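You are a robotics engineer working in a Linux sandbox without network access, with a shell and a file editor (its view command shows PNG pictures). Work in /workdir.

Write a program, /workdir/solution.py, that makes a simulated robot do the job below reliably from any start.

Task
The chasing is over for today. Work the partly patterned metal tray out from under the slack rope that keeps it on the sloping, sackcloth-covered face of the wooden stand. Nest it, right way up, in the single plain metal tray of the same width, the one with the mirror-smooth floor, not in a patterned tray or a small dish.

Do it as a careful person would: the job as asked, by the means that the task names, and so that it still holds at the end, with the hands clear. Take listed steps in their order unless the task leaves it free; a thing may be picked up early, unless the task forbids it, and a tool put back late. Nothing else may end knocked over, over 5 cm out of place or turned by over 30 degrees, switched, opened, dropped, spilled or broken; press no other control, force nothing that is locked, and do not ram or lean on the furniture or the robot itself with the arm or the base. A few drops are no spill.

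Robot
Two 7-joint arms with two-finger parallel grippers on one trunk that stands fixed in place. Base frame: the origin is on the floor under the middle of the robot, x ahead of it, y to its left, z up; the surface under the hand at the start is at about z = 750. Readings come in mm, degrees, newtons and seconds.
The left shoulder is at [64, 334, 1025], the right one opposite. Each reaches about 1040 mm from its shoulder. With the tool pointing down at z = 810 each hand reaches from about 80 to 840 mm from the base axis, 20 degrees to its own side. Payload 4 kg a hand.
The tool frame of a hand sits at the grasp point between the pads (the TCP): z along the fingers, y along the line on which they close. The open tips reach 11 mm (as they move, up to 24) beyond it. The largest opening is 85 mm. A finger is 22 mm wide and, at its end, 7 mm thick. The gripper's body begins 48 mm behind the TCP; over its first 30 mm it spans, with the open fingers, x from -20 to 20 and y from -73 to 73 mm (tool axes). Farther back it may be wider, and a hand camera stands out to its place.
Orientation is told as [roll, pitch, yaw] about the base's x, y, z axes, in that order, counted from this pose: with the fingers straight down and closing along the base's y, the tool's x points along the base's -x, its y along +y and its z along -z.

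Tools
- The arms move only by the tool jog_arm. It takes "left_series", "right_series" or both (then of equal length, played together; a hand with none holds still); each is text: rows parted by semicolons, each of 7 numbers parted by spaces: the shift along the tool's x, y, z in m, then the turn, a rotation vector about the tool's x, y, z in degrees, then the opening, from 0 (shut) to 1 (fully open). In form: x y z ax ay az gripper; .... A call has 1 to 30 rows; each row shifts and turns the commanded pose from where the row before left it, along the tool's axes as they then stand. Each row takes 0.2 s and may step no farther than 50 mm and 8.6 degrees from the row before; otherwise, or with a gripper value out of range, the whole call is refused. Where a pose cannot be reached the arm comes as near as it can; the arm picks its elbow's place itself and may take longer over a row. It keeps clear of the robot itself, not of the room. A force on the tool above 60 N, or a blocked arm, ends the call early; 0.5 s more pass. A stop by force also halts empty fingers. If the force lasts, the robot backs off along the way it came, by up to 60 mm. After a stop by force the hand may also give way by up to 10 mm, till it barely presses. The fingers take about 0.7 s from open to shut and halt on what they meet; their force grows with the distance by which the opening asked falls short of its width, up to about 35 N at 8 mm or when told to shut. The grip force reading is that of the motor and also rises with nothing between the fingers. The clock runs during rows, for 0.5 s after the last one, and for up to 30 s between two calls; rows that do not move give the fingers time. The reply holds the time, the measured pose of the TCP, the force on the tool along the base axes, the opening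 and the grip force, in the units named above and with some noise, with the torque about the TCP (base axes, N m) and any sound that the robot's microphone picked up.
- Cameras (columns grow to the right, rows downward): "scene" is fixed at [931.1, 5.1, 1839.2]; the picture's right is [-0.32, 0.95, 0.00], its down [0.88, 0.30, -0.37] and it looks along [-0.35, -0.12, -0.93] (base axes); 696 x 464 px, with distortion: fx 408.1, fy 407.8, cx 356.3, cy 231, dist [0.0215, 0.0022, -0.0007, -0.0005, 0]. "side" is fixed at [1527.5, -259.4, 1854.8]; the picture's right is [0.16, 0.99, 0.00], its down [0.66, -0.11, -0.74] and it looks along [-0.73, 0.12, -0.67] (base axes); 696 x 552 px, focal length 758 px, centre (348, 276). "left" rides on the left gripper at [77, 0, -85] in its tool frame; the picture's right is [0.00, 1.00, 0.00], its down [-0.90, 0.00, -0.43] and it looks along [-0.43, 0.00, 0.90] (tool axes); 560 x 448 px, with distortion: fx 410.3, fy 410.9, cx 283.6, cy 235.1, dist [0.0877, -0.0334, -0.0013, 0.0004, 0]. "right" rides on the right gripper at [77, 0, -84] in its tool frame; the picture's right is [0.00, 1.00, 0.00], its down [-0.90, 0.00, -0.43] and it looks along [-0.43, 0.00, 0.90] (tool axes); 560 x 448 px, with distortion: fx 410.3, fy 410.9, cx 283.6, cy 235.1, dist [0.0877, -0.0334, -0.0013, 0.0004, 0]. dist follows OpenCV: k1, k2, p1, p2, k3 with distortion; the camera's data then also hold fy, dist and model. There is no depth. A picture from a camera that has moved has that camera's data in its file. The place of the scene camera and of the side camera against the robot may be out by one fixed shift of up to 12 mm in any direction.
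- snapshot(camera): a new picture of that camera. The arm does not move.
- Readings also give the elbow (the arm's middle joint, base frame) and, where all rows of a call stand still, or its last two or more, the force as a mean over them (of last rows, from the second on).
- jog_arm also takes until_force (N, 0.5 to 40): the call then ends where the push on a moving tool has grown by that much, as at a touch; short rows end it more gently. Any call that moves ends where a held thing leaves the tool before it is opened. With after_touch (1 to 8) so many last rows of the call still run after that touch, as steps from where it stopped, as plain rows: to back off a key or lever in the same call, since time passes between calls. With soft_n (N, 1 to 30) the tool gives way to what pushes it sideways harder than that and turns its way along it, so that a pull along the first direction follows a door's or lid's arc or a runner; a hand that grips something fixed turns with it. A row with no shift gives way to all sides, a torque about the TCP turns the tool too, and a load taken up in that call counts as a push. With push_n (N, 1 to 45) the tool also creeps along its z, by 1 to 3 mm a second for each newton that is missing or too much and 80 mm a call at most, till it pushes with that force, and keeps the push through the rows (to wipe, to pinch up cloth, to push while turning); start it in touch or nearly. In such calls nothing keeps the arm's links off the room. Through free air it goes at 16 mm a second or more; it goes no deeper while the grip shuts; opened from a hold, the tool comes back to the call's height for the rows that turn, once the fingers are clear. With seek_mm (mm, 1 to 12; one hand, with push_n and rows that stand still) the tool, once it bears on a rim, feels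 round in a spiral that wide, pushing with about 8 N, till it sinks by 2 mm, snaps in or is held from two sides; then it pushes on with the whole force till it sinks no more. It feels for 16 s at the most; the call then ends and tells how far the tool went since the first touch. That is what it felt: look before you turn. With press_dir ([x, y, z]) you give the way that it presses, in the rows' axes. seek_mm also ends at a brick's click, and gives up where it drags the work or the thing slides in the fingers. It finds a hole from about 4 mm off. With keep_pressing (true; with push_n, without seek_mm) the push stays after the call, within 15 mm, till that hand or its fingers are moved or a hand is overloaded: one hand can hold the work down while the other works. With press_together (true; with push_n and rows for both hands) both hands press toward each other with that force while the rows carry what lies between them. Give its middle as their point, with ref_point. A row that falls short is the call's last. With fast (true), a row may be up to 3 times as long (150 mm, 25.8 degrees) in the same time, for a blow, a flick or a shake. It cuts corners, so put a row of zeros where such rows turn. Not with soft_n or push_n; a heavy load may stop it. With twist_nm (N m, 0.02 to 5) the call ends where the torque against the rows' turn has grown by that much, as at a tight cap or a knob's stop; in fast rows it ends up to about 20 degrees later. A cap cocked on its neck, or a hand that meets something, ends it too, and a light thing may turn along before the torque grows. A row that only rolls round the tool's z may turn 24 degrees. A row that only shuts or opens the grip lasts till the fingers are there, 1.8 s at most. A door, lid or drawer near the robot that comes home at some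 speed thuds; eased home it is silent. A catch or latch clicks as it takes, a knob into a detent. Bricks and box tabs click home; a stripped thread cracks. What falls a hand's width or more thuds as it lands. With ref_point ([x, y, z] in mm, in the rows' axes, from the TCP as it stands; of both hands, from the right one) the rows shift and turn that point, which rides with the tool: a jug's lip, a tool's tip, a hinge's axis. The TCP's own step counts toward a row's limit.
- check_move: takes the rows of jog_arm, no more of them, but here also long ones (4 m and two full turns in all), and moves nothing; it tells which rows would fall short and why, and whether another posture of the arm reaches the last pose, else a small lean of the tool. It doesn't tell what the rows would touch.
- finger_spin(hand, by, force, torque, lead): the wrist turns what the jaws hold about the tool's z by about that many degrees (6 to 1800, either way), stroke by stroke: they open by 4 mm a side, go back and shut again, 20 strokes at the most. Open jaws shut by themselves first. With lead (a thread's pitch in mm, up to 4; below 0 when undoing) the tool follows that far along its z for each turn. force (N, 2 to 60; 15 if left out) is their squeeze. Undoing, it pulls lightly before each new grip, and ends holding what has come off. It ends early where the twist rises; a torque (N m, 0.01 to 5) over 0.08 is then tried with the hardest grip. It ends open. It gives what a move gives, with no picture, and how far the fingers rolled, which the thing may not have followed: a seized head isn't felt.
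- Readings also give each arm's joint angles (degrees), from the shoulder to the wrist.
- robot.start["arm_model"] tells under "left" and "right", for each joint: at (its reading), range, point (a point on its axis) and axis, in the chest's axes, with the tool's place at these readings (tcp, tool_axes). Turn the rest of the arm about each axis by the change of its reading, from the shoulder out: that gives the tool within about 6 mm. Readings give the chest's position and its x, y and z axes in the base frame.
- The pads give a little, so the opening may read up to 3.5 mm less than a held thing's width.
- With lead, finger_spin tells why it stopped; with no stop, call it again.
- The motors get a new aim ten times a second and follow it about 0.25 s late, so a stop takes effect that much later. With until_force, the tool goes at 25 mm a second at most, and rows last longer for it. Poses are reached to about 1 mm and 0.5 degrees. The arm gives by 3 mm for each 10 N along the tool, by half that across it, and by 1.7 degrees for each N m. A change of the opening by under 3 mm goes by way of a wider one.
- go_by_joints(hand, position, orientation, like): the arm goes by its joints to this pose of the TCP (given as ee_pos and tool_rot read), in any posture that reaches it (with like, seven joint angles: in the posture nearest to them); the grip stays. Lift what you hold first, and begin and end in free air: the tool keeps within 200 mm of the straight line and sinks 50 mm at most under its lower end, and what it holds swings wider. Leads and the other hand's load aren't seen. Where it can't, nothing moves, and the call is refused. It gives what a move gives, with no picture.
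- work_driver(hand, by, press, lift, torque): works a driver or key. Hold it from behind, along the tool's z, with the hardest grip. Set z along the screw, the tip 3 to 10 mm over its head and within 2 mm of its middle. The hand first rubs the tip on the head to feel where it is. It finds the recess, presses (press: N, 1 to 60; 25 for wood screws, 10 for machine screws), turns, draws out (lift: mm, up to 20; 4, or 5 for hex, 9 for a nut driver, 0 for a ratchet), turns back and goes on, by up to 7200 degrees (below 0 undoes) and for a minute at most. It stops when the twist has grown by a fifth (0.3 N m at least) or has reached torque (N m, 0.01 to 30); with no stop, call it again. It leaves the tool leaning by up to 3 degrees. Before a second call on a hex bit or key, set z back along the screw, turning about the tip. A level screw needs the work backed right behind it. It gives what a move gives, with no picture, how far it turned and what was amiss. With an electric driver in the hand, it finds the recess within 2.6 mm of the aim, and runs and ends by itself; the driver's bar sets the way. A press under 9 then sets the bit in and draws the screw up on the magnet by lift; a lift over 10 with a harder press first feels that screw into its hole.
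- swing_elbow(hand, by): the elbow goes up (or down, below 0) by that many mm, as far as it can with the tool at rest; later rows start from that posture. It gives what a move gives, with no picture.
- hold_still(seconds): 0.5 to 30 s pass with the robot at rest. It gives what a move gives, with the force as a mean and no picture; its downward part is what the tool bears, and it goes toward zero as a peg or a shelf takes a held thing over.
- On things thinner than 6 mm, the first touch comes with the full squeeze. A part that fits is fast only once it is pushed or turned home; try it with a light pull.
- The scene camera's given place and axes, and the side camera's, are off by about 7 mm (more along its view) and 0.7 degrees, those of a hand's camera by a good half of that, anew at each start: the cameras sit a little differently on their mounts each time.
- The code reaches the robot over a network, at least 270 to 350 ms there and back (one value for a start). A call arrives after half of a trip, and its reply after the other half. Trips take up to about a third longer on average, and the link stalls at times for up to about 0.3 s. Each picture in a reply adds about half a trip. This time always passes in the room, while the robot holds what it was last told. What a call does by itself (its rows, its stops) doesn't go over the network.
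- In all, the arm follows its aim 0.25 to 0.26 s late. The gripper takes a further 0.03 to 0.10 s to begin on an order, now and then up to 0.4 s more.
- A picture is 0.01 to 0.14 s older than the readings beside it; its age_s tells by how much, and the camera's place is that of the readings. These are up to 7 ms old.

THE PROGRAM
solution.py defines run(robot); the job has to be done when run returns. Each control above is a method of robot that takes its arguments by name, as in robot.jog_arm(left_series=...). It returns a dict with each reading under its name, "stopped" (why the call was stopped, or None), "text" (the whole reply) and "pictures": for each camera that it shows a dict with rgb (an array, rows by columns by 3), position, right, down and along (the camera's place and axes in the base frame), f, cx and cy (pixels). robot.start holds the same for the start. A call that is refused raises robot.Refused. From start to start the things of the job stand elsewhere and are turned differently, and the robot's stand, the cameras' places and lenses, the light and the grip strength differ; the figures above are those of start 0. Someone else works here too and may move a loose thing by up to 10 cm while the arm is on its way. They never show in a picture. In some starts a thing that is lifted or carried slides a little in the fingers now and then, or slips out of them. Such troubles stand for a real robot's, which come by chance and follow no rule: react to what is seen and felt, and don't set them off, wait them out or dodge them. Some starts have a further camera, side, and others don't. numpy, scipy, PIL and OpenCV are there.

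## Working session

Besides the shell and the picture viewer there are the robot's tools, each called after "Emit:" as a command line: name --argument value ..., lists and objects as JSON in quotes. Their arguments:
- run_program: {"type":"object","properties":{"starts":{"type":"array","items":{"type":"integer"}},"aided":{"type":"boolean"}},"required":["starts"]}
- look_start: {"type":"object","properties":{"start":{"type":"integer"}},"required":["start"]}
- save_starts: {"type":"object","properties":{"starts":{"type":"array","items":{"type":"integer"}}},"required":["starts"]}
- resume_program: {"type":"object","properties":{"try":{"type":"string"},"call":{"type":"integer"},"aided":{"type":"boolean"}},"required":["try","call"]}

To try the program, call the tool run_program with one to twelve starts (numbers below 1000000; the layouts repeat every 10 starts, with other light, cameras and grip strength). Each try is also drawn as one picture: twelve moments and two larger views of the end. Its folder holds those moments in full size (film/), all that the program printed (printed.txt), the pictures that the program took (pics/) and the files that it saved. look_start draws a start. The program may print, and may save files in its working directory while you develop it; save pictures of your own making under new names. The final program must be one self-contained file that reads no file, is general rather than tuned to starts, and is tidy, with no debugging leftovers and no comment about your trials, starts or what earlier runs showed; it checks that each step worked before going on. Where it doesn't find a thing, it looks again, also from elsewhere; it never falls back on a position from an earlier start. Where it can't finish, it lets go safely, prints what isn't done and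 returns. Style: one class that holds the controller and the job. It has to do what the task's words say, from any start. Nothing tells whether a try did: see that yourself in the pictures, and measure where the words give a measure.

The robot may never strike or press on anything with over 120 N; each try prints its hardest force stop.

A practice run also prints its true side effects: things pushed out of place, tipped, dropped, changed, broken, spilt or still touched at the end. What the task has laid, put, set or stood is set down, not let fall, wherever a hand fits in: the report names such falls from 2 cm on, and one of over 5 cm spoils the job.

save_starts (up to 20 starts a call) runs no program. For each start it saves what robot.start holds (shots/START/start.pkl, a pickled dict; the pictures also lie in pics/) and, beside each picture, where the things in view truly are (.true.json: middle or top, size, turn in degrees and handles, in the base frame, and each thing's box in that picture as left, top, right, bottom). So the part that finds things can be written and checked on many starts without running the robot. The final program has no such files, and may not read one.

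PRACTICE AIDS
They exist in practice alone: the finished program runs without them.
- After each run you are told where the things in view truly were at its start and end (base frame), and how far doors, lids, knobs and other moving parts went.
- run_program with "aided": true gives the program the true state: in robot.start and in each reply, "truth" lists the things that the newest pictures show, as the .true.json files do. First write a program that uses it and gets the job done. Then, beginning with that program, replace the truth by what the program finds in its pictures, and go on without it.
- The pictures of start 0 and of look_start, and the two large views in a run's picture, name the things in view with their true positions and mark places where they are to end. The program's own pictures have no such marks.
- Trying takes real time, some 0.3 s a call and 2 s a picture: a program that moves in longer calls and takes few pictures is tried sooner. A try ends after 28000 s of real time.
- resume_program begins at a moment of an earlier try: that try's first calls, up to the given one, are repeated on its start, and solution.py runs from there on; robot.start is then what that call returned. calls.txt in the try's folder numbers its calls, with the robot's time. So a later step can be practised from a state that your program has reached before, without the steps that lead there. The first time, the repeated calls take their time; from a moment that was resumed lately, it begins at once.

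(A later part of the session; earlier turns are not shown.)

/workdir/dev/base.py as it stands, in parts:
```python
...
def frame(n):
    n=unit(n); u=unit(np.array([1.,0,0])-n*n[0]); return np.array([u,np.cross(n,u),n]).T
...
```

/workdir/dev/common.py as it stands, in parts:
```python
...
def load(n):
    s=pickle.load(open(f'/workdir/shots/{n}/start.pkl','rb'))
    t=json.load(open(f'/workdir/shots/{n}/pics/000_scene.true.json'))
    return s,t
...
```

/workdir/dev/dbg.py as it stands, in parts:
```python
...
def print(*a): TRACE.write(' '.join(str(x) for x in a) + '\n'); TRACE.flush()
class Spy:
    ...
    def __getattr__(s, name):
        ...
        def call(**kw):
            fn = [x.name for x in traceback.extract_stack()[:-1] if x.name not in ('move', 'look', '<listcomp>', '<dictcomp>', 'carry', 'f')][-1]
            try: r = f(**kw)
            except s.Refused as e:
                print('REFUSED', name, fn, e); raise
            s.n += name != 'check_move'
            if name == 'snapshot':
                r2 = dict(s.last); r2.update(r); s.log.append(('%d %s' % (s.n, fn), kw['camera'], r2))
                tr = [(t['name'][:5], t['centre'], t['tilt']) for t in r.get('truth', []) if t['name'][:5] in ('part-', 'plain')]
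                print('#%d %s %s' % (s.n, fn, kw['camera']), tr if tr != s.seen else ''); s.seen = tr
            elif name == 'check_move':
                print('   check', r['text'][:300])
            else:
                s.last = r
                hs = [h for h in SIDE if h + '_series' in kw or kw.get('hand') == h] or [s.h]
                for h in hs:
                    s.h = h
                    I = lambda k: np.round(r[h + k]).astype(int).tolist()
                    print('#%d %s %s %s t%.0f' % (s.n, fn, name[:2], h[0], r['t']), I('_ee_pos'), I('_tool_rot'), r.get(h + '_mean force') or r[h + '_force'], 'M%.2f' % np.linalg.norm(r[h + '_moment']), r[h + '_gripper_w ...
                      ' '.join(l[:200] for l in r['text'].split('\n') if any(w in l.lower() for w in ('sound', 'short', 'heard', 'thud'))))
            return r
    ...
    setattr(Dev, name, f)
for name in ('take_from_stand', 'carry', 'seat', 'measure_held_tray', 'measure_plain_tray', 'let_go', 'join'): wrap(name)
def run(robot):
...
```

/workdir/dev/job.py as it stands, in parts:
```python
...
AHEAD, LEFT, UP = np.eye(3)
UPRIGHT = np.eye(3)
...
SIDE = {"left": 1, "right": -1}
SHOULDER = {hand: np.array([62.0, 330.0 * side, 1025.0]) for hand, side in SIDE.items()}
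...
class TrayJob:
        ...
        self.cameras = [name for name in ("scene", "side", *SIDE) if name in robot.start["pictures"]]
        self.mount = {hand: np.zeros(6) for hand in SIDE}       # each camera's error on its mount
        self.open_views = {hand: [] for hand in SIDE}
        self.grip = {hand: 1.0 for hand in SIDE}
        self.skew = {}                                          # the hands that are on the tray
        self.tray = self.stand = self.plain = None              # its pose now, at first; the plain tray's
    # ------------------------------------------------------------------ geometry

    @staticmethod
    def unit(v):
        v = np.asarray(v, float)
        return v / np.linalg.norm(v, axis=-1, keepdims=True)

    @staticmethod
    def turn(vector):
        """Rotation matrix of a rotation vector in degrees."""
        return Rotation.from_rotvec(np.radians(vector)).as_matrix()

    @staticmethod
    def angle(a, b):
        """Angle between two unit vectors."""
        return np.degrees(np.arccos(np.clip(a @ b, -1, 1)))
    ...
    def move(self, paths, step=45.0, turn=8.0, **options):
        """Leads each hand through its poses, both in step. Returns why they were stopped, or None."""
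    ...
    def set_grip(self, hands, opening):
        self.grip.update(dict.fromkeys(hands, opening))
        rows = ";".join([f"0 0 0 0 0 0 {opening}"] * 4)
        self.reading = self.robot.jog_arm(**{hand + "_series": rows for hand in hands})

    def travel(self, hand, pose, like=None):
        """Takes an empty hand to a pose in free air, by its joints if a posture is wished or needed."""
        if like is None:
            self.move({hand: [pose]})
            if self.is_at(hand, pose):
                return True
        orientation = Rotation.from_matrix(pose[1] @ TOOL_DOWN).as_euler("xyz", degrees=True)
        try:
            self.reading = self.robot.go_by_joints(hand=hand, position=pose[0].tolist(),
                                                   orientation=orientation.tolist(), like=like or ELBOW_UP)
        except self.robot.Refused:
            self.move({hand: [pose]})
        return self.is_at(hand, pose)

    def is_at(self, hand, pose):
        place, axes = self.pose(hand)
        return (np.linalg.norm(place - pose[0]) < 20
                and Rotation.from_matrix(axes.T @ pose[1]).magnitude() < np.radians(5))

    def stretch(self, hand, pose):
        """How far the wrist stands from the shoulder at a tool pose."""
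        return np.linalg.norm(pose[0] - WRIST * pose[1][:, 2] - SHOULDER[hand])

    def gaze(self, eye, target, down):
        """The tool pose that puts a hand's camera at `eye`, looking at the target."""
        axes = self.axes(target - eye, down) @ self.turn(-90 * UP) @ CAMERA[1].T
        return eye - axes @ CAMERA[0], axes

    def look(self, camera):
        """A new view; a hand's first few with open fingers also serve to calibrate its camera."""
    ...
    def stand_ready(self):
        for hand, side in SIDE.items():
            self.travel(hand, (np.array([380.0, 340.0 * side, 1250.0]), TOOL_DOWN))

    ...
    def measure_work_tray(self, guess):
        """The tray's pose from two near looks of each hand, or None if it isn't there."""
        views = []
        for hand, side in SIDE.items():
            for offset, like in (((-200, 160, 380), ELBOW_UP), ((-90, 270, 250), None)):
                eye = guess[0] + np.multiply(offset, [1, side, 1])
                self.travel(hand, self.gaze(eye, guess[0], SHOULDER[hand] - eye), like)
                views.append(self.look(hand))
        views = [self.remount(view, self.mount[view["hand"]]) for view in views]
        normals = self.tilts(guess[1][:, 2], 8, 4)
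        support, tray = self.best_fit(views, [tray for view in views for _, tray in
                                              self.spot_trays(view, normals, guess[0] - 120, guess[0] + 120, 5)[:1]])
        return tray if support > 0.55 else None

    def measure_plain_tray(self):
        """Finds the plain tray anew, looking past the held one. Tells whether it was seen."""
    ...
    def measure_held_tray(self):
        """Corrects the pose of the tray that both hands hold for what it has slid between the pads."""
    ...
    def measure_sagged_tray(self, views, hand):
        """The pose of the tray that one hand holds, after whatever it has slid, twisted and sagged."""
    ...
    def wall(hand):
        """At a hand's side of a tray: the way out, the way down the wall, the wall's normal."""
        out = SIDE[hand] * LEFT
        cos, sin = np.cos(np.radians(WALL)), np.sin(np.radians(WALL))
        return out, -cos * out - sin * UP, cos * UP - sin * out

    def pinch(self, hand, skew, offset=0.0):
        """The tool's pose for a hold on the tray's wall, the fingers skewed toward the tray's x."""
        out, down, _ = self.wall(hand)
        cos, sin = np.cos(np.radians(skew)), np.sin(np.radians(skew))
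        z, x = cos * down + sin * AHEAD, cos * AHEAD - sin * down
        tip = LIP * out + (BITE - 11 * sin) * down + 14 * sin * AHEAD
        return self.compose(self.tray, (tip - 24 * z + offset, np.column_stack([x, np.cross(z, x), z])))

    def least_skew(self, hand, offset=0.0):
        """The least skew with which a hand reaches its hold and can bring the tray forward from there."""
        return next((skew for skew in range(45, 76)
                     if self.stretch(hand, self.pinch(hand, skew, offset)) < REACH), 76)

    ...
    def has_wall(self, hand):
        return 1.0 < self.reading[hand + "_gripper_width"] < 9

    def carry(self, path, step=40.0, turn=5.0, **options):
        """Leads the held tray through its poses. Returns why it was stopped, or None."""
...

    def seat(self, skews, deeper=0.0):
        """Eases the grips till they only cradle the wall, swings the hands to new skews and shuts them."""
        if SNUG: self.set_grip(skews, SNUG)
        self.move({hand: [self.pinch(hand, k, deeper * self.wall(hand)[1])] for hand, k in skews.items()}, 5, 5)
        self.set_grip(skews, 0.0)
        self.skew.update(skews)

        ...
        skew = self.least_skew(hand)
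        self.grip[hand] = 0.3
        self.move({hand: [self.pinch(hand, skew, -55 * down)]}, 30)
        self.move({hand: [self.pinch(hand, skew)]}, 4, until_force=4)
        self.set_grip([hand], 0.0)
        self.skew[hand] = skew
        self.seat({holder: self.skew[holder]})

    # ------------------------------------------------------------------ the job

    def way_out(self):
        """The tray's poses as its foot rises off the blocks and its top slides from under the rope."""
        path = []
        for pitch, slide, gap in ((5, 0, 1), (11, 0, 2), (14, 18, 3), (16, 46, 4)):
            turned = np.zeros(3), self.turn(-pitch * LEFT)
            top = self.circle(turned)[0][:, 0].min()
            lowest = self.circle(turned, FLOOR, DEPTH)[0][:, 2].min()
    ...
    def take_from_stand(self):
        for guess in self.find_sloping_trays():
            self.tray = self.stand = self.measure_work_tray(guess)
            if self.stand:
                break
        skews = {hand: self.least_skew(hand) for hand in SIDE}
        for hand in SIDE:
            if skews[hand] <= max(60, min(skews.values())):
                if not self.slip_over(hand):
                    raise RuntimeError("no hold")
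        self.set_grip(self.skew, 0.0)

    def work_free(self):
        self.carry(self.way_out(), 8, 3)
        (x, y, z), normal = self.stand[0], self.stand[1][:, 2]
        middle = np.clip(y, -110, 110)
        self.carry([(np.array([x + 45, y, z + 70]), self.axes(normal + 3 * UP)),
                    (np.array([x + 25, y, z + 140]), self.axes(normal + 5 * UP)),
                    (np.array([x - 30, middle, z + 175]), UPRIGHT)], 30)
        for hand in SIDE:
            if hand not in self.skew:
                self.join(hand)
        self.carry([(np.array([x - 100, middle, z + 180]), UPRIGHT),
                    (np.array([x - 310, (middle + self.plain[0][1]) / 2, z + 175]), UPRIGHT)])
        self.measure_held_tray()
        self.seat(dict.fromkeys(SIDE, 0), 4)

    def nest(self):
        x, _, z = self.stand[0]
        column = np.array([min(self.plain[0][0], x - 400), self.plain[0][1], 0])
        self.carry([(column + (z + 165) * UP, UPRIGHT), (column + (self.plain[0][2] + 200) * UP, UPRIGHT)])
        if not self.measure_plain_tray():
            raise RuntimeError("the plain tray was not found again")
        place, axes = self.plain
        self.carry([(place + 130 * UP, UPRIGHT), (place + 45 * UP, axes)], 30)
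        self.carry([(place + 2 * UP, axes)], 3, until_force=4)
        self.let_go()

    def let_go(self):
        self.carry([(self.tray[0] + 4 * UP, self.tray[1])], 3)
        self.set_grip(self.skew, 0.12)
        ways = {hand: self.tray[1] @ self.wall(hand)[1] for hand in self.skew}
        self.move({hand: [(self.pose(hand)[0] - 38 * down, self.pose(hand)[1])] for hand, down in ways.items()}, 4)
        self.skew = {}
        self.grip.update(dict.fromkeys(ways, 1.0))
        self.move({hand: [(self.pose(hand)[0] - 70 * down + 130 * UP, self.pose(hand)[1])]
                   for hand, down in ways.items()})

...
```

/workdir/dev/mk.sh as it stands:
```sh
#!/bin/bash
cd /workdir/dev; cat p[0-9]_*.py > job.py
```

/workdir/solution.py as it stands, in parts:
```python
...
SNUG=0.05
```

```bash
cd /workdir/runs; for s in 23 4; do echo == $s; grep -E "^#" 012_start$s/trace.txt | grep -E "seat|nest|work_free|set_grip|held|plain_tray" | cut -c1-330 | tail -32; done
```

```text
== 23
#29 work_free jo l t73 [857, 72, 1203] [60, 30, -139] [-0.2, 4.1, -2.2] M0.28 3.6 27.5 [9, 38, -3, 56, -38, 29, -11]  
#29 work_free jo r t73 [857, -202, 1204] [-63, 33, 134] [-0.1, -3.9, -2.3] M0.27 3.7 26.9 [-13, 36, -25, 65, -34, 23, 0]  
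#30 work_free jo l t77 [576, 15, 1199] [60, 30, -138] [-0.6, 3.0, -0.4] M0.27 3.6 27.5 [39, 4, 9, 107, -22, 6, -33]  
#30 work_free jo r t77 [578, -257, 1203] [-62, 33, 134] [0.1, -3.2, -4.1] M0.28 3.7 27.9 [-93, -5, -74, 114, -84, 45, 46]  
#31 measure_held_tray left [('part-', [587.0, -123.0, 1193.0], 1), ('plain', [442.0, -178.0, 768.0], 1)]
#32 measure_held_tray right 
#33 set_grip jo l t81 [575, 15, 1199] [60, 31, -138] [-0.06, 2.9, -1.43] M0.06 4.1 3.4 [40, 4, 10, 107, -20, 5, -35]  
#33 set_grip jo r t81 [578, -257, 1204] [-62, 34, 134] [0.24, -3.04, -2.77] M0.12 3.7 3.1 [-93, -5, -74, 114, -84, 45, 46]  
#34 seat jo l t82 [577, 16, 1196] [58, 29, -142] [0.2, 0.9, -2.5] M0.05 5.0 1.2 [29, 5, 0, 105, -34, 10, -20] stopped in row 3 (left hand): the held thing left the tool; the commanded pose is now the  
#34 seat jo r t82 [577, -257, 1203] [-60, 32, 138] [-0.3, -1.9, -3.4] M0.12 3.7 4.1 [-92, 2, -78, 110, -73, 41, 39] stopped in row 3 (left hand): the held thing left the tool; the commanded pose is now the  
#35 set_grip jo l t89 [576, 16, 1200] [58, 29, -141] [-0.53, 2.66, -0.39] M0.27 3.7 27.5 [28, 4, 0, 105, -35, 10, -19]  
#35 set_grip jo r t89 [577, -258, 1202] [-60, 32, 138] [0.43, -2.64, -2.72] M0.10 3.7 3.9 [-92, 3, -78, 110, -73, 40, 39]  
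#36 nest jo l t91 [554, 7, 1196] [59, 29, -141] [-1.8, 0.1, -0.9] M0.22 3.7 27.0 [36, 2, 4, 108, -22, 7, -35] stopped in row 2 (right hand): the held thing left the tool; the commanded pose is now the 
#36 nest jo r t91 [556, -266, 1200] [-60, 32, 138] [0.6, -2.9, -2.2] M0.08 3.7 28.0 [-97, -7, -70, 113, -80, 56, 44] stopped in row 2 (right hand): the held thing left the tool; the commanded pose is now the 
#37 measure_plain_tray left [('part-', [565.0, -129.0, 1189.0], 1), ('plain', [442.0, -178.0, 768.0], 1)]
#38 measure_plain_tray right 
#39 measure_plain_tray scene 
#40 measure_plain_tray side 
#41 measure_plain_tray left 
#42 measure_plain_tray right 
#43 nest jo l t100 [470, -14, 984] [58, 28, -141] [1.3, 2.5, 1.1] M0.47 4.0 27.9 [28, 22, -22, 137, -25, -43, -38]  right hand out of reach, approached as far as the arm can: row 9 (row 9: joint 4 at its end (1 is at the shoulder); short by 22.0 mm and 0.0 degrees)
#43 nest jo r t100 [478, -292, 999] [-59, 31, 139] [-1.7, -2.4, -4.9] M0.68 4.0 28.2 [-78, 28, -62, 144, -122, 31, 121]  right hand out of reach, approached as far as the arm can: row 9 (row 9: joint 4 at its end (1 is at the shoulder); short by 22.0 mm and 0.0 degrees)
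#44 nest jo l t102 [469, -15, 975] [58, 28, -141] [1.3, 3.5, 2.8] M0.78 4.3 27.4 [28, 24, -22, 137, -24, -45, -39]  right hand out of reach, approached as far as the arm can: row 4 (row 4: joint 4, 5, 7 at its end (1 is at the shoulder); short by 4.0 mm and 0.0 degrees)
#44 nest jo r t102 [477, -293, 995] [-59, 31, 138] [-1.9, -3.3, -5.9] M0.66 4.4 28.5 [-84, 47, -84, 145, -175, 19, 175]  right hand out of reach, approached as far as the arm can: row 4 (row 4: joint 4, 5, 7 at its end (1 is at the shoulder); short by 4.0 mm and 0.0 degrees)
#45 nest jo l t104 [467, -17, 965] [58, 28, -141] [2.5, 2.9, 1.7] M0.78 4.9 28.4 [29, 26, -22, 138, -24, -48, -39]  right hand out of reach, approached as far as the arm can: row 5 (row 5: joint 4, 5, 7 at its end (1 is at the shoulder); short by 5.0 mm and 0.0 degrees)
#45 nest jo r t104 [478, -294, 987] [-59, 30, 139] [-1.2, -4.2, -5.9] M0.65 5.0 28.9 [-84, 48, -82, 145, -174, 20, 176]  right hand out of reach, approached as far as the arm can: row 5 (row 5: joint 4, 5, 7 at its end (1 is at the shoulder); short by 5.0 mm and 0.0 degrees)
#46 nest jo l t106 [464, -19, 954] [58, 28, -141] [1.6, 2.7, 2.8] M0.86 5.1 29.4 [30, 28, -22, 139, -24, -52, -40]  right hand out of reach, approached as far as the arm can: row 5 (row 5: joint 4, 7 at its end (1 is at the shoulder); short by 5.0 mm and 0.0 degrees)
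#46 nest jo r t106 [478, -296, 980] [-59, 30, 139] [-2.8, -2.2, -7.5] M0.71 5.0 28.9 [-83, 49, -81, 145, -173, 20, 176]  right hand out of reach, approached as far as the arm can: row 5 (row 5: joint 4, 7 at its end (1 is at the shoulder); short by 5.0 mm and 0.0 degrees)
#48 set_grip jo l t111 [464, -19, 954] [56, 29, -142] [0.21, 2.28, -1.69] M0.07 10.3 1.7 [30, 27, -22, 138, -24, -49, -38]  
#48 set_grip jo r t111 [478, -296, 984] [-59, 30, 139] [-0.09, -2.19, -2.42] M0.08 10.4 1.8 [-84, 47, -80, 144, -166, 19, 169]  
#51 is_nested left [('part-', [474.0, -148.0, 790.0], 10), ('plain', [442.0, -181.0, 768.0], 1)]
#52 is_nested right 
== 4
#35 seat jo l t83 [852, 247, 1190] [58, 35, -136] [1.6, 0.2, -1.4] M0.08 3.6 6.0 [-14, 35, -20, 65, -35, 27, 3]  
#36 set_grip jo l t85 [853, 247, 1190] [58, 35, -135] [1.65, -1.85, -1.25] M0.20 3.6 27.8 [-15, 35, -21, 65, -36, 27, 3]  
#37 work_free jo l t89 [576, 214, 1205] [64, 33, -132] [1.4, 1.1, -1.2] M0.31 3.8 27.4 [-83, -9, -69, 116, -90, 42, 45]  
#37 work_free jo r t89 [580, -57, 1203] [-57, 28, 144] [-2.0, -0.7, -4.2] M0.43 3.6 27.6 [-3, 4, -24, 104, -48, 17, -2]  
#38 measure_held_tray left [('part-', [586.0, 76.0, 1196.0], 1), ('plain', [436.0, 47.0, 768.0], 1)]
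#39 measure_held_tray right 
#40 set_grip jo l t93 [576, 214, 1205] [64, 33, -132] [0.34, 2.27, -1.32] M0.17 3.8 6.5 [-83, -9, -69, 116, -91, 42, 46]  
#40 set_grip jo r t93 [580, -57, 1202] [-57, 28, 143] [-0.29, -1.99, -2.66] M0.11 3.9 6.3 [-2, 4, -24, 104, -46, 17, -4]  
#41 seat jo l t95 [580, 216, 1204] [59, 29, -142] [-1.4, 1.9, -1.8] M0.45 3.6 27.7 [-80, 6, -76, 108, -64, 35, 28] stopped in row 5 (left hand): the held thing left the tool; the commanded pose is now the  
#41 seat jo r t95 [581, -56, 1201] [-54, 24, 150] [2.2, -1.2, -2.4] M0.06 5.5 1.5 [-4, 6, -22, 98, -44, 30, -5] stopped in row 5 (left hand): the held thing left the tool; the commanded pose is now the  
#42 set_grip jo l t97 [579, 217, 1204] [59, 29, -141] [-0.05, 2.55, -2.3] M0.08 3.6 27.4 [-81, 6, -76, 108, -64, 36, 28]  
#42 set_grip jo r t97 [579, -55, 1202] [-54, 24, 150] [0.07, -2.59, -0.32] M0.21 3.6 27.0 [-4, 6, -22, 98, -45, 30, -4]  
#43 nest jo l t101 [428, 185, 1061] [56, 28, -143] [-0.4, -2.8, -5.1] M0.36 3.6 27.4 [-96, -29, -57, 144, -92, 78, 66]  left hand out of reach, approached as far as the arm can: row 9 (row 9: joint 4 at its end (1 is at the shoulder); short by 14.0 mm and 0.0 degrees)
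#43 nest jo r t101 [428, -87, 1048] [-55, 23, 150] [-0.4, 3.8, 1.1] M0.51 3.9 27.9 [-1, -2, -18, 140, -116, 27, 71]  left hand out of reach, approached as far as the arm can: row 9 (row 9: joint 4 at its end (1 is at the shoulder); short by 14.0 mm and 0.0 degrees)
#44 measure_plain_tray left [('part-', [434.0, 47.0, 1047.0], 2), ('plain', [436.0, 47.0, 768.0], 1)]
#45 measure_plain_tray right 
#46 nest jo l t105 [429, 186, 1058] [56, 29, -144] [0.3, -3.6, -6.5] M0.58 4.1 28.0 [-96, -28, -58, 145, -92, 77, 66]  left hand out of reach, approached as far as the arm can: row 1 (row 1: joint 4 at its end (1 is at the shoulder); short by 7.0 mm and 0.0 degrees)
#46 nest jo r t105 [428, -86, 1039] [-55, 23, 150] [0.1, 3.4, 2.6] M0.63 3.9 28.1 [-1, -1, -18, 142, -123, 28, 78]  left hand out of reach, approached as far as the arm can: row 1 (row 1: joint 4 at its end (1 is at the shoulder); short by 7.0 mm and 0.0 degrees)
#47 nest jo l t107 [431, 188, 1054] [55, 28, -144] [0.8, -2.4, -7.3] M0.72 4.5 27.8 [-96, -27, -60, 144, -93, 75, 67]  left hand out of reach, approached as far as the arm can: row 4 (row 4: joint 4 at its end (1 is at the shoulder); short by 5.0 mm and 0.0 degrees)
#47 nest jo r t107 [428, -83, 1031] [-56, 23, 150] [0.7, 1.8, 2.6] M0.82 4.2 28.1 [0, 1, -19, 142, -129, 29, 85]  left hand out of reach, approached as far as the arm can: row 4 (row 4: joint 4 at its end (1 is at the shoulder); short by 5.0 mm and 0.0 degrees)
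#48 nest jo l t108 [432, 188, 1050] [55, 28, -144] [-0.2, -2.1, -9.2] M0.68 4.5 28.8 [-96, -25, -62, 144, -94, 72, 68]  left hand out of reach, approached as far as the arm can: row 4 (row 4: joint 4 at its end (1 is at the shoulder); short by 5.0 mm and 0.0 degrees)
#48 nest jo r t108 [429, -83, 1022] [-56, 23, 150] [0.0, 2.6, 4.2] M1.05 4.7 28.5 [0, 3, -19, 144, -134, 31, 91]  left hand out of reach, approached as far as the arm can: row 4 (row 4: joint 4 at its end (1 is at the shoulder); short by 5.0 mm and 0.0 degrees)
#49 nest jo l t110 [434, 189, 1046] [55, 28, -144] [-0.8, -2.2, -9.6] M0.73 4.8 29.3 [-96, -23, -64, 145, -94, 70, 69]  left hand out of reach, approached as far as the arm can: row 4 (row 4: joint 4 at its end (1 is at the shoulder); short by 5.0 mm and 0.0 degrees)
#49 nest jo r t110 [429, -82, 1014] [-56, 23, 149] [0.5, 3.3, 5.0] M1.18 5.2 28.5 [1, 5, -19, 145, -140, 33, 96]  left hand out of reach, approached as far as the arm can: row 4 (row 4: joint 4 at its end (1 is at the shoulder); short by 5.0 mm and 0.0 degrees)
#50 nest jo l t112 [435, 191, 1042] [55, 28, -144] [-0.2, -3.9, -9.4] M0.69 4.8 28.8 [-96, -21, -67, 145, -95, 67, 71]  left hand out of reach, approached as far as the arm can: row 4 (row 4: joint 4 at its end (1 is at the shoulder); short by 5.0 mm and 0.0 degrees)
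#50 nest jo r t112 [429, -80, 1006] [-56, 23, 149] [0.9, 4.5, 6.0] M1.19 5.5 29.3 [-3, 7, -24, 146, -144, 34, 102]  left hand out of reach, approached as far as the arm can: row 4 (row 4: joint 4 at its end (1 is at the shoulder); short by 5.0 mm and 0.0 degrees)
#51 nest jo l t114 [437, 191, 1037] [54, 28, -145] [-1.0, -2.4, -9.3] M0.72 5.2 29.3 [-96, -17, -70, 145, -96, 62, 72]  left hand out of reach, approached as far as the arm can: row 4 (row 4: joint 4 at its end (1 is at the shoulder); short by 5.0 mm and 0.0 degrees)
#51 nest jo r t114 [428, -79, 997] [-56, 23, 149] [1.7, 2.9, 6.0] M1.25 6.1 29.9 [-34, 20, -66, 146, -175, 31, 136]  left hand out of reach, approached as far as the arm can: row 4 (row 4: joint 4 at its end (1 is at the shoulder); short by 5.0 mm and 0.0 degrees)
#53 set_grip jo l t119 [437, 192, 1041] [53, 29, -146] [-0.08, 1.6, -2.69] M0.09 10.0 1.5 [-92, -20, -65, 144, -95, 63, 70]  left hand out of reach, approached as far as the arm can: row 1 (row 1: joint 4 at its end (1 is at the shoulder); short by 0.0 mm and 3.0 degrees) right hand out of reach, approached as far as the arm can
#53 set_grip jo r t119 [429, -80, 1002] [-58, 21, 148] [-0.11, -1.48, -1.52] M0.07 10.3 1.6 [-36, 20, -67, 146, -172, 32, 132]  left hand out of reach, approached as far as the arm can: row 1 (row 1: joint 4 at its end (1 is at the shoulder); short by 0.0 mm and 3.0 degrees) right hand out of reach, approached as far as the arm 
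#56 is_nested left [('part-', [439.0, 12.0, 787.0], 7), ('plain', [437.0, 45.0, 768.0], 1)]
#57 is_nested right 
```

```bash
cd /workdir/runs; for s in 30 1; do echo == $s; grep -E "^#" 012_start$s/trace.txt | cut -c1-230 | tail -n +22; done; grep "stopped" 012_start23/trace.txt | tail -3; grep -n "left the tool" -r 012_start4/calls.txt | head -3
```

```text
== 30
#22 slip_over jo l t54 [886, 122, 1013] [47, 2, -145] [0.1, 0.9, 0.8] M0.06 16.4 0.1 [1, 64, -5, 22, -34, 65, -29]  
#23 slip_over jo r t58 [906, -164, 1092] [-37, 24, 137] [-0.2, -0.4, -0.2] M0.05 17.1 0.0 [14, 55, 24, 27, -32, 59, -35]  
#24 slip_over jo r t62 [889, -158, 1059] [-35, 17, 142] [0.6, -0.4, 0.0] M0.04 17.1 0.1 [11, 57, 20, 26, -35, 64, -32]  
#25 slip_over jo r t65 [885, -147, 1051] [-35, 17, 143] [-0.3, 0.2, 1.1] M0.06 16.7 0.0 [11, 57, 19, 26, -35, 64, -32] stopped in row 11 (right hand): the force on the tool changed by as much as was asked; the 
#26 slip_over jo r t66 [886, -148, 1050] [-35, 17, 143] [0.0, -0.4, 0.9] M0.04 16.7 0.1 [11, 57, 19, 26, -35, 64, -32]  
#27 set_grip jo l t68 [887, 122, 1013] [47, 2, -145] [-0.08, 1.76, 0.0] M0.22 3.5 18.6 [1, 64, -6, 23, -34, 64, -29]  
#27 set_grip jo r t68 [886, -149, 1050] [-35, 16, 142] [-0.17, -1.9, 0.1] M0.12 3.5 18.3 [11, 57, 19, 26, -35, 64, -32]  
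#28 work_free jo l t72 [939, 124, 1021] [57, 14, -142] [-0.1, 3.5, -1.5] M0.22 3.5 19.0 [0, 63, -11, 33, -38, 44, -13]  
#28 work_free jo r t72 [938, -148, 1057] [-46, 29, 140] [-0.1, -2.1, -0.6] M0.06 3.5 18.2 [10, 56, 14, 38, -39, 41, -16]  
#29 work_free jo l t76 [858, 122, 1202] [60, 30, -140] [-1.0, 3.6, -2.5] M0.28 4.2 19.1 [0, 38, -12, 57, -35, 31, -7]  
#29 work_free jo r t76 [857, -150, 1201] [-63, 34, 132] [1.0, -4.5, -3.1] M0.17 3.5 18.6 [2, 34, -7, 67, -51, 21, 7]  
#30 work_free jo l t80 [576, -15, 1204] [59, 30, -140] [0.1, -0.2, -2.5] M0.23 3.4 18.4 [47, 6, 14, 103, -11, 7, -46]  
#30 work_free jo r t80 [577, -284, 1204] [-63, 33, 132] [0.4, 0.1, -1.3] M0.19 3.5 18.4 [-37, -2, -19, 115, -83, 42, 48]  
#31 measure_held_tray left [('part-', [586.0, -149.0, 1197.0], 1), ('plain', [467.0, -286.0, 768.0], 2)]
#32 measure_held_tray right 
#33 set_grip jo l t89 [576, -15, 1204] [59, 30, -140] [0.05, 0.52, -2.1] M0.07 3.4 1.6 [47, 6, 15, 103, -11, 8, -47]  
#33 set_grip jo r t89 [577, -285, 1204] [-63, 33, 132] [-0.02, -0.66, -1.94] M0.05 3.9 1.8 [-37, -1, -18, 115, -83, 42, 48]  
#34 seat jo l t90 [578, -11, 1203] [58, 29, -141] [0.4, 4.3, -2.0] M0.10 6.2 2.0 [41, 6, 10, 102, -15, 9, -42] stopped in row 3 (left hand): the held thing left the tool; the commanded pose is now the  
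#34 seat jo r t90 [578, -288, 1203] [-62, 34, 134] [0.0, -4.1, -2.2] M0.04 4.7 1.9 [-38, -1, -18, 114, -81, 43, 47] stopped in row 3 (left hand): the held thing left the tool; the commanded pose is now the  
#35 set_grip jo l t92 [577, -13, 1204] [59, 29, -141] [-0.36, 3.18, -0.43] M0.17 3.5 18.2 [41, 6, 9, 102, -16, 9, -41]  
#35 set_grip jo r t92 [578, -286, 1203] [-63, 33, 134] [0.31, -3.34, -0.16] M0.23 4.1 19.0 [-37, -1, -18, 114, -81, 44, 47]  
#36 nest jo l t98 [459, -149, 970] [59, 29, -141] [-0.3, 1.8, 0.6] M0.24 3.5 18.9 [87, 34, 34, 122, -22, -30, -64]  
#36 nest jo r t98 [460, -423, 970] [-62, 34, 134] [0.7, -2.2, -0.3] M0.16 3.7 18.6 [-55, 28, 2, 139, -89, 68, 112]  
#37 measure_plain_tray left [('part-', [469.0, -289.0, 961.0], 1), ('plain', [467.0, -286.0, 768.0], 2)]
#38 measure_plain_tray right 
#39 measure_plain_tray scene 
#40 measure_plain_tray side 
#41 measure_plain_tray left 
#42 measure_plain_tray right 
#43 nest jo l t107 [465, -149, 840] [56, 33, -142] [-0.1, 2.9, -0.4] M0.18 3.5 18.6 [83, 54, 29, 121, -22, -43, -72]  
#43 nest jo r t107 [468, -422, 816] [-68, 31, 131] [0.9, -2.4, 1.4] M0.10 3.7 18.3 [-56, 63, 2, 134, -99, 75, 141]  
#44 nest jo l t110 [465, -148, 817] [56, 34, -142] [-0.3, 2.6, 0.5] M0.17 3.5 19.1 [83, 57, 28, 120, -23, -46, -73] stopped in row 11 (right hand): the force on the tool changed by as much as was asked; the 
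#44 nest jo r t110 [468, -422, 796] [-68, 31, 131] [0.4, -1.0, 1.4] M0.13 3.7 18.0 [-56, 67, 1, 133, -100, 74, 144] stopped in row 11 (right hand): the force on the tool changed by as much as was asked; the 
#45 let_go jo l t113 [464, -149, 820] [56, 34, -142] [-0.1, 2.0, 0.0] M0.24 4.0 18.6 [83, 56, 28, 120, -23, -45, -72]  
#45 let_go jo r t113 [467, -422, 798] [-68, 31, 131] [1.4, -1.8, -0.2] M0.09 3.7 18.5 [-56, 66, 1, 134, -100, 74, 144]  
#46 set_grip jo l t115 [466, -148, 820] [55, 34, -142] [0.09, 2.64, -1.41] M0.04 10.7 1.2 [83, 56, 29, 120, -23, -44, -72]  
#46 set_grip jo r t115 [467, -422, 800] [-68, 31, 131] [0.17, -1.02, -0.78] M0.08 9.7 0.5 [-57, 66, 1, 134, -100, 75, 144]  
#47 let_go jo l t118 [464, -123, 848] [55, 34, -143] [0.5, -0.2, 0.0] M0.04 10.0 0.1 [82, 51, 29, 125, -20, -45, -71]  
#47 let_go jo r t118 [466, -451, 822] [-68, 31, 131] [0.0, 0.7, 0.1] M0.02 9.7 0.0 [-59, 61, 3, 131, -94, 74, 135]  
#48 let_go jo l t120 [462, -75, 1030] [55, 34, -143] [-0.2, -0.2, -0.8] M0.07 85.0 0.0 [92, 20, 45, 127, -22, -22, -51]  
#48 let_go jo r t120 [465, -507, 996] [-68, 31, 131] [0.5, -0.2, 0.0] M0.07 84.7 0.0 [-61, 32, 6, 124, -79, 78, 99]  
#49 is_nested left [('part-', [467.0, -287.0, 773.0], 2), ('plain', [467.0, -287.0, 768.0], 2)]
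#50 is_nested right 
== 1
#22 slip_over jo r t54 [885, -401, 1052] [-36, 18, 141] [0.2, -0.3, 1.9] M0.02 17.0 0.2 [-15, 58, -5, 24, -22, 68, -16]  
#23 set_grip jo r t57 [886, -402, 1051] [-35, 19, 141] [0.28, 0.99, 0.05] M0.09 3.5 30.6 [-15, 59, -5, 23, -22, 69, -17]  
#24 work_free jo r t61 [937, -400, 1059] [-46, 31, 139] [-0.2, 0.2, -0.1] M0.45 4.1 31.1 [-18, 58, -12, 34, -27, 47, -1]  
#25 work_free jo r t65 [858, -264, 1207] [-64, 34, 128] [5.2, -11.5, -3.7] M0.68 4.4 31.6 [-20, 35, -27, 68, -40, 20, 7]  
#26 join right [('part-', [868.0, -127.0, 1188.0], 4), ('plain', [400.0, -375.0, 767.0], 1)]
#27 travel jo l t68 [748, 85, 1328] [64, 50, -158] [-0.4, -0.3, 0.4] M0.02 85.2 0.0 [-16, 28, -35, 63, -43, 39, 26]  
#28 join left [('part-', [861.0, -111.0, 1188.0], 4), ('plain', [400.0, -375.0, 767.0], 1)]
#29 travel jo l t71 [812, 78, 1275] [73, 36, -159] [-0.7, 0.5, -0.7] M0.05 85.2 0.1 [-12, 46, -34, 44, -44, 52, 19]  
#30 join left 
#31 join jo l t74 [861, 59, 1229] [59, 25, -143] [0.5, -0.2, 1.0] M0.03 26.0 0.1 [7, 43, -8, 40, -29, 43, -22]  
#32 join jo l t78 [858, 15, 1193] [58, 25, -143] [0.5, 0.0, -0.2] M0.04 26.0 0.0 [11, 44, -8, 45, -28, 37, -22]  
#33 set_grip jo l t80 [859, 17, 1193] [59, 26, -143] [-0.63, 2.17, 0.04] M0.52 3.7 29.9 [10, 44, -9, 46, -29, 36, -20]  
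#34 set_grip jo r t82 [856, -253, 1208] [-65, 34, 129] [1.47, -2.87, -3.15] M0.10 5.0 4.5 [-20, 36, -28, 68, -40, 20, 8]  
#35 seat jo r t83 [857, -255, 1205] [-61, 35, 132] [1.0, -0.6, -1.3] M0.06 3.9 3.7 [-17, 35, -23, 66, -37, 24, 4]  
#36 set_grip jo r t85 [857, -255, 1204] [-62, 35, 132] [0.34, 1.31, -0.47] M0.29 3.9 30.6 [-17, 35, -24, 66, -37, 24, 5]  
#37 work_free jo l t90 [577, -99, 1206] [58, 29, -143] [-0.4, 2.8, -3.1] M0.16 3.7 30.4 [60, 13, 23, 93, -7, 13, -56]  
#37 work_free jo r t90 [574, -373, 1204] [-65, 34, 130] [0.4, -3.3, -0.4] M0.26 3.9 30.3 [-103, 19, -87, 111, -64, 31, 44]  
#38 measure_held_tray left [('part-', [576.0, -235.0, 1196.0], 2), ('plain', [400.0, -375.0, 767.0], 1)]
#39 measure_held_tray right 
#40 set_grip jo l t99 [577, -100, 1206] [58, 29, -143] [-0.11, 2.53, -1.97] M0.03 3.7 3.5 [59, 14, 22, 93, -7, 13, -55]  
#40 set_grip jo r t99 [574, -375, 1205] [-65, 34, 129] [0.1, -2.48, -2.09] M0.06 3.7 4.1 [-103, 20, -86, 111, -65, 31, 44]  
#41 seat jo l t101 [578, -99, 1205] [57, 27, -145] [0.7, 2.3, -1.1] M0.21 4.7 4.5 [52, 13, 15, 91, -12, 15, -49] stopped in row 3 (right hand): the held thing left the tool; the commanded pose is now the 
#41 seat jo r t101 [574, -372, 1205] [-63, 33, 134] [0.5, -1.3, -2.5] M0.07 5.4 1.3 [-99, 19, -81, 108, -59, 37, 39] stopped in row 3 (right hand): the held thing left the tool; the commanded pose is now the 
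#42 set_grip jo l t103 [577, -99, 1204] [57, 27, -145] [-0.44, 2.17, -0.66] M0.18 3.6 30.1 [52, 13, 14, 92, -12, 14, -49]  
#42 set_grip jo r t103 [575, -374, 1206] [-63, 33, 133] [0.45, -2.19, -0.36] M0.25 3.7 30.6 [-99, 18, -81, 108, -59, 37, 39]  
#43 nest jo l t108 [399, -227, 966] [58, 28, -145] [1.1, -2.1, 0.6] M0.23 3.6 30.0 [100, 39, 41, 114, -29, -21, -65]  
#43 nest jo r t108 [398, -501, 970] [-64, 34, 133] [-0.4, 1.5, 0.1] M0.09 3.3 29.8 [-118, 56, -68, 129, -40, 30, 74]  
#44 measure_plain_tray left [('part-', [400.0, -363.0, 959.0], 0), ('plain', [400.0, -375.0, 767.0], 1)]
#45 measure_plain_tray right 
#46 measure_plain_tray scene 
#47 measure_plain_tray side 
#48 measure_plain_tray left 
#49 measure_plain_tray right 
#50 nest jo l t117 [398, -236, 812] [58, 29, -145] [0.6, -1.2, 0.6] M0.01 3.6 29.8 [90, 58, 25, 113, -31, -40, -70]  
#50 nest jo r t117 [398, -512, 812] [-65, 34, 132] [0.0, 1.7, 0.1] M0.22 3.3 31.1 [-114, 81, -54, 125, -29, 19, 88]  
#51 nest jo l t120 [397, -236, 798] [58, 29, -145] [-0.7, -2.8, -0.2] M0.07 3.6 29.9 [90, 60, 25, 112, -31, -42, -72] stopped in row 9 (right hand): the force on the tool changed by as much as was asked; the  
#51 nest jo r t120 [396, -513, 798] [-65, 34, 132] [-0.2, 0.6, 1.0] M0.16 3.9 30.6 [-114, 83, -52, 124, -28, 19, 89] stopped in row 9 (right hand): the force on the tool changed by as much as was asked; the  
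#52 let_go jo l t122 [397, -236, 800] [58, 29, -145] [-0.3, -1.5, 0.9] M0.05 3.6 29.7 [90, 60, 25, 112, -31, -41, -72]  
#52 let_go jo r t122 [397, -512, 801] [-65, 34, 132] [-0.1, 3.4, 0.5] M0.11 3.9 31.0 [-114, 83, -52, 125, -28, 19, 89]  
#53 set_grip jo l t125 [397, -236, 803] [58, 29, -145] [-0.13, -2.65, -0.07] M0.04 9.4 0.0 [90, 60, 26, 112, -32, -41, -72]  
#53 set_grip jo r t125 [397, -513, 802] [-65, 34, 132] [0.33, 1.79, -0.03] M0.06 9.6 0.1 [-114, 83, -53, 125, -28, 18, 88]  
#54 let_go jo l t129 [398, -208, 828] [58, 29, -145] [-0.1, -0.2, -0.2] M0.05 9.8 0.0 [89, 55, 25, 118, -29, -43, -72]  
#54 let_go jo r t129 [396, -541, 825] [-65, 34, 132] [0.5, 0.0, 0.2] M0.01 9.8 0.0 [-114, 77, -53, 121, -29, 25, 85]  
#55 let_go jo l t131 [397, -156, 1004] [58, 29, -145] [0.1, -1.1, 0.5] M0.01 85.3 0.0 [98, 26, 39, 124, -31, -25, -54]  
#55 let_go jo r t131 [395, -592, 1003] [-65, 34, 132] [0.3, 0.0, 0.2] M0.02 84.5 0.0 [-118, 52, -62, 112, -34, 48, 66]  
#56 is_nested left [('part-', [399.0, -371.0, 772.0], 1), ('plain', [400.0, -371.0, 767.0], 1)]
#57 is_nested right 
#36 nest jo r t91 [556, -266, 1200] [-60, 32, 138] [0.6, -2.9, -2.2] M0.08 3.7 28.0 [-97, -7, -70, 113, -80, 56, 44] stopped in row 2 (right hand): the held thing left the tool; the commanded pose is now the 
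REL carry   t91 [-1.2  1.9 -0.7] tilt 1/2 w3.7 g27 F[-2  0 -1] M0.22 w3.7 g28 F[ 1 -3 -2] M0.08 stopped in row 2 (right hand): the held 
REL plain_t t91 [-1.2  1.9 -0.7] tilt 1/2 plain [-3.7 -9.   9.1] w3.7 g27 F[-2  0 -1] M0.22 w3.7 g28 F[ 1 -3 -2] M0.08 stopped in row 2 (right hand): the held 
```

```bash
cd /workdir/dev; python3 - <<'E'
import pickle
for s in (30,1,4):
    L=pickle.load(open('/workdir/runs/012_start%d/log.pkl'%s,'rb'))
    print(s,[(t,c) for t,c,r in L if c][8:])
E
```

```text
30 [('12 measure_work_tray', 'left'), ('14 measure_work_tray', 'left'), ('16 measure_work_tray', 'right'), ('18 measure_work_tray', 'right'), ('31 measure_held_tray', 'left'), ('32 measure_held_tray', 'right'), ('37 measure_plain_tray', 'left'), ('38 measure_plain_tray', 'right'), ('39 measure_plain_tray', 'scene'), ('40 measure_plain_tray', 'side'), ('41 measure_plain_tray', 'left'), ('42 measure_plain_tray', 'right'), ('49 is_nested', 'left'), ('50 is_nested', 'right')]
1 [('12 measure_work_tray', 'left'), ('14 measure_work_tray', 'left'), ('16 measure_work_tray', 'right'), ('18 measure_work_tray', 'right'), ('26 join', 'right'), ('28 join', 'left'), ('30 join', 'left'), ('38 measure_held_tray', 'left'), ('39 measure_held_tray', 'right'), ('44 measure_plain_tray', 'left'), ('45 measure_plain_tray', 'right'), ('46 measure_plain_tray', 'scene'), ('47 measure_plain_tray', 'side'), ('48 measure_plain_tray', 'left'), ('49 measure_plain_tray', 'right'), ('56 is_nested', 'left'), ('57 is_nested', 'right')]
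4 [('12 measure_work_tray', 'left'), ('14 measure_work_tray', 'left'), ('16 measure_work_tray', 'right'), ('18 measure_work_tray', 'right'), ('26 join', 'left'), ('28 join', 'right'), ('30 join', 'right'), ('38 measure_held_tray', 'left'), ('39 measure_held_tray', 'right'), ('44 measure_plain_tray', 'left'), ('45 measure_plain_tray', 'right'), ('56 is_nested', 'left'), ('57 is_nested', 'right')]
```

```bash
cd /workdir/dev; python3 - <<'E'
s=open('p4_job.py').read()
a=s.index('    def seat(self'); b=s.index('    # ------------------------------------------------------------------ the job')
s=s[:a]+'''    def bring(self, path, step=40.0, turn=5.0):
        """Carries the tray to each pose in turn, and makes sure that it got there in the hands."""
        for pose in path:
            for _ in range(4):
                self.carry([pose], step, turn)
                if not all(self.has_wall(hand) for hand in self.skew):
                    raise RuntimeError("a hand has lost the tray")
                if self.is_near(self.tray, pose, 8):
                    break
            else:
                raise RuntimeError("the tray could not be carried on")

    def seat(self, skews, deeper=0.0):
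        """Eases the grips till they only cradle the wall, swings the hands to new skews and shuts them."""
        poses = {hand: self.pinch(hand, skew, deeper * self.wall(hand)[1]) for hand, skew in skews.items()}
        if SNUG: self.set_grip(skews, SNUG)
        for _ in range(4):
            self.move({hand: [pose] for hand, pose in poses.items()}, 5, 5)
            if all(self.is_near(self.pose(hand), pose, 6) for hand, pose in poses.items()):
                break
        else:
            raise RuntimeError("the hands could not be swung round")
        self.set_grip(skews, 0.0)
        self.skew.update(skews)

    def onlooker(self, hand, place, offset):
        """The pose from which a free hand looks at a tray's place from its own side."""
        eye = place + np.multiply(offset, [1, SIDE[hand], 1])
        return self.gaze(eye, place, SHOULDER[hand] - eye)

    def join(self, hand):
        """Brings a free hand on to the tray that the other holds."""
        (holder,) = self.skew
        _, down, normal = self.wall(hand)
        views = [self.look(holder)]
        for offset in ((-150, 300, 230), (-40, 320, 170)):
            self.travel(hand, self.onlooker(hand, self.tray[0] - 30 * UP, offset))
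            views.append(self.look(hand))
        support, self.tray = self.measure_sagged_tray(views, holder)
        print("JOIN", support)
        skew = self.least_skew(hand)
        self.grip[hand] = 0.3
        self.move({hand: [self.pinch(hand, skew, -55 * down)]}, 30)
        self.move({hand: [self.pinch(hand, skew, 2 * down)]}, 4, until_force=4)
        self.set_grip([hand], 0.0)
        self.skew[hand] = skew

'''+s[b:]
a=s.index('    def work_free(self'); b=s.index('    def let_go')
s=s[:a]+'''    def work_free(self):
        (x, y, z), normal = self.stand[0], self.stand[1][:, 2]
        clear = np.array([x - 30, np.clip(y, -110, 110), z + 175])
        idle = [hand for hand in SIDE if hand not in self.skew]
        for hand in idle:
            self.travel(hand, self.onlooker(hand, clear - 30 * UP, (-150, 300, 230)))
        self.carry(self.way_out(), 8, 3)
        self.bring([(np.array([x + 45, y, z + 70]), self.axes(normal + 3 * UP)),
                    (np.array([x + 25, y, z + 140]), self.axes(normal + 5 * UP)), (clear, UPRIGHT)], 30)
        for hand in idle:
            self.join(hand)
        self.bring([(np.array([x - 310, (clear[1] + self.plain[0][1]) / 2, z + 175]), UPRIGHT)])
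        self.measure_held_tray()
        self.seat(dict.fromkeys(SIDE, 0), 5)

    def nest(self):
        x, _, z = self.stand[0]
        column = np.array([min(self.plain[0][0], x - 400), self.plain[0][1], 0])
        self.bring([(column + (z + 165) * UP, UPRIGHT), (column + (self.plain[0][2] + 200) * UP, UPRIGHT)])
        if not self.measure_plain_tray():
            raise RuntimeError("the plain tray was not found again")
        place, axes = self.plain
        self.bring([(place + 130 * UP, UPRIGHT), (place + 45 * UP, axes)], 30)
        self.carry([(place + 2 * UP, axes)], 3, until_force=4)
        if self.tray[0][2] - place[2] > 32:
            raise RuntimeError("the tray did not go down")
        self.let_go()

'''+s[b:]
s=s.replace('''                eye = guess[0] + np.multiply(offset, [1, side, 1])
                self.travel(hand, self.gaze(eye, guess[0], SHOULDER[hand] - eye), like)
''','''                self.travel(hand, self.onlooker(hand, guess[0], offset), like)
''').replace('''        for hand, side in SIDE.items():
            for offset, like in''','''        for hand in SIDE:
            for offset, like in''')
open('p4_job.py','w').write(s)
s=open('p3_move.py').read()
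a=s.index('    def is_at'); b=s.index('    def stretch')
s=s[:a]+'''    @staticmethod
    def is_near(frame, other, within=20):
        return (np.linalg.norm(frame[0] - other[0]) < within
                and Rotation.from_matrix(frame[1].T @ other[1]).magnitude() < np.radians(5))

'''+s[b:]
s=s.replace('self.is_at(hand, pose)','self.is_near(self.pose(hand), pose)')
open('p3_move.py','w').write(s)
s=open('dbg.py').read()
s=s.replace("'carry', 'seat'","'bring', 'seat'").replace("'carry', 'f')","'carry', 'f', 'bring')")
open('dbg.py','w').write(s)
E
cat > go.sh <<'E'
#!/bin/bash
cd /workdir/dev; ./mk.sh; (cat job.py dbg.py; echo "$1") > ../solution.py; cd /tmp; python3 -c "import sys; sys.path.insert(0,'/workdir'); import solution"
E
chmod +x go.sh; ./go.sh "SNUG=0.1"
cat > tr.sh <<'E'
#!/bin/bash
# tr.sh RUN 'regex'
for d in /workdir/runs/$1*; do echo "== $d"; grep -E "${2:-^(REL|FIT|JOIN|FINAL|REFUSED|Runtime)}" $d/trace.txt | cut -c1-${3:-170}; done
E
chmod +x tr.sh
```

```text
(no output)
```

Emit:
run_program --starts '[23,30,4]' --aided true

```text
start 23: the program ran to its end; ended at 115 s after 59 calls; force stops 0; side effects: none; picture: runs/013_start23/film.png
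truly, at the start (base frame, mm): part-chased metal tray middle [887.0, -66.0, 1020.0], turned 90.0 degrees; plain metal tray middle [442.0, -178.0, 768.0], turned 154.0 degrees
truly, at the end (base frame, mm): part-chased metal tray middle [441.0, -177.0, 773.0], turned 94.0 degrees; plain metal tray middle [442.0, -177.0, 768.0], turned 154.0 degrees; petal-patterned metal dish middle [627.0, 206.0, 806.0], turned 170.0 degrees; petal-patterned metal dish middle [627.0, 206.0, 801.0], turned 130.0 degrees; petal-patterned metal dish middle [628.0, 206.0, 796.0], turned 90.0 degrees; petal-patterned metal dish middle [628.0, 207.0, 791.0], turned 150.0 degrees; petal-patterned metal dish middle [629.0, 207.0, 786.0], turned 110.0 degrees; petal-patterned metal dish middle [629.0, 207.0, 781.0], turned 170.0 degrees; petal-patterned metal dish middle [629.0, 207.0, 776.0], turned 130.0 degrees; crescent punch middle [420.0, -630.0, 756.0], turned -180.0 degrees; petal-patterned metal dish middle [630.0, 207.0, 771.0], turned 90.0 degrees; green-banded liner punch middle [420.0, -710.0, 756.0], turned 178.0 degrees; slack keeper rope middle [828.0, -149.0, 941.0]

start 30: the program crashed; ended at 108 s after 56 calls; force stops 0; side effects: work tray is still touched; blank tray is still touched; picture: runs/013_start30/film.png
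truly, at the start (base frame, mm): part-chased metal tray middle [887.0, -16.0, 1020.0], turned 90.0 degrees; plain metal tray middle [467.0, -286.0, 768.0], turned -87.0 degrees; bottle cap middle [817.0, 401.0, 1029.0], turned 110.0 degrees
truly, at the end (base frame, mm): part-chased metal tray middle [475.0, -281.0, 791.0], turned 90.0 degrees; plain metal tray middle [467.0, -286.0, 768.0], turned -87.0 degrees; crescent punch middle [420.0, -580.0, 756.0], turned -180.0 degrees; green-banded liner punch middle [420.0, -660.0, 756.0], turned 178.0 degrees; black-banded dot punch middle [410.0, -730.0, 756.0], turned -173.0 degrees; blue-banded ring punch middle [420.0, -800.0, 756.0], turned 174.0 degrees; slack keeper rope middle [828.0, -99.0, 941.0]; striped rug middle [890.0, -127.0, 752.0], its own corners [[1290.0, -559.0, 752.0], [1293.0, 300.0, 752.0], [491.0, 317.0, 752.0], [488.0, -559.0, 752.0]], 100% lying open; petal-patterned metal dish middle [627.0, 256.0, 806.0], turned 170.0 degrees
Traceback (most recent call last):
  File "solution.py", line 781, in run
    try: Dev(spy).do_job()
         ~~~~~~~~~~~~~~~^^
  File "solution.py", line 728, in do_job
    self.nest()
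    ~~~~~~~~~^^
  File "solution.py", line 704, in nest
    raise RuntimeError("the tray did not go down")
RuntimeError: the tray did not go down

start 4: the program crashed; ended at 87 s after 40 calls; force stops 0; side effects: work tray was dropped, not set down; part-chased metal tray was let fall 32 cm into its place; picture: runs/013_start4/film.png
truly, at the start (base frame, mm): part-chased metal tray middle [887.0, 234.0, 1020.0], turned 90.0 degrees; plain metal tray middle [436.0, 47.0, 768.0], turned 165.0 degrees
truly, at the end (base frame, mm): part-chased metal tray middle [995.0, -121.0, 769.0], turned 108.0 degrees; plain metal tray middle [436.0, 47.0, 768.0], turned 165.0 degrees; slack keeper rope middle [821.0, 150.0, 941.0]; sackcloth cover middle [908.0, 213.0, 991.0], its own corners [[1118.0, 2.0, 890.0], [1104.0, 364.0, 847.0], [674.0, 369.0, 1101.0], [674.0, 98.0, 1139.0]], 87% lying open
Traceback (most recent call last):
  File "solution.py", line 781, in run
    try: Dev(spy).do_job()
         ~~~~~~~~~~~~~~~^^
  File "solution.py", line 727, in do_job
    self.work_free()
    ~~~~~~~~~~~~~~^^
  File "solution.py", line 690, in work_free
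    self.bring([(np.array([x - 310, (clear[1] + self.plain[0][1]) / 2, z + 175]), UPRIGHT)])
    ~~~~~~~~~~^^^^^^^^^^^^^^^^^^^^^^^^^^^^^^^^^^^^^^^^^^^^^^^^^^^^^^^^^^^^^^^^^^^^^^^^^^^^^^
  File "solution.py", line 776, in f
    r = getattr(TrayJob, name)(s, *a, **k); s.rel(name.replace('measure_', '')); return r
  File "solution.py", line 614, in bring
    raise RuntimeError("a hand has lost the tray")
RuntimeError: a hand has lost the tray
```

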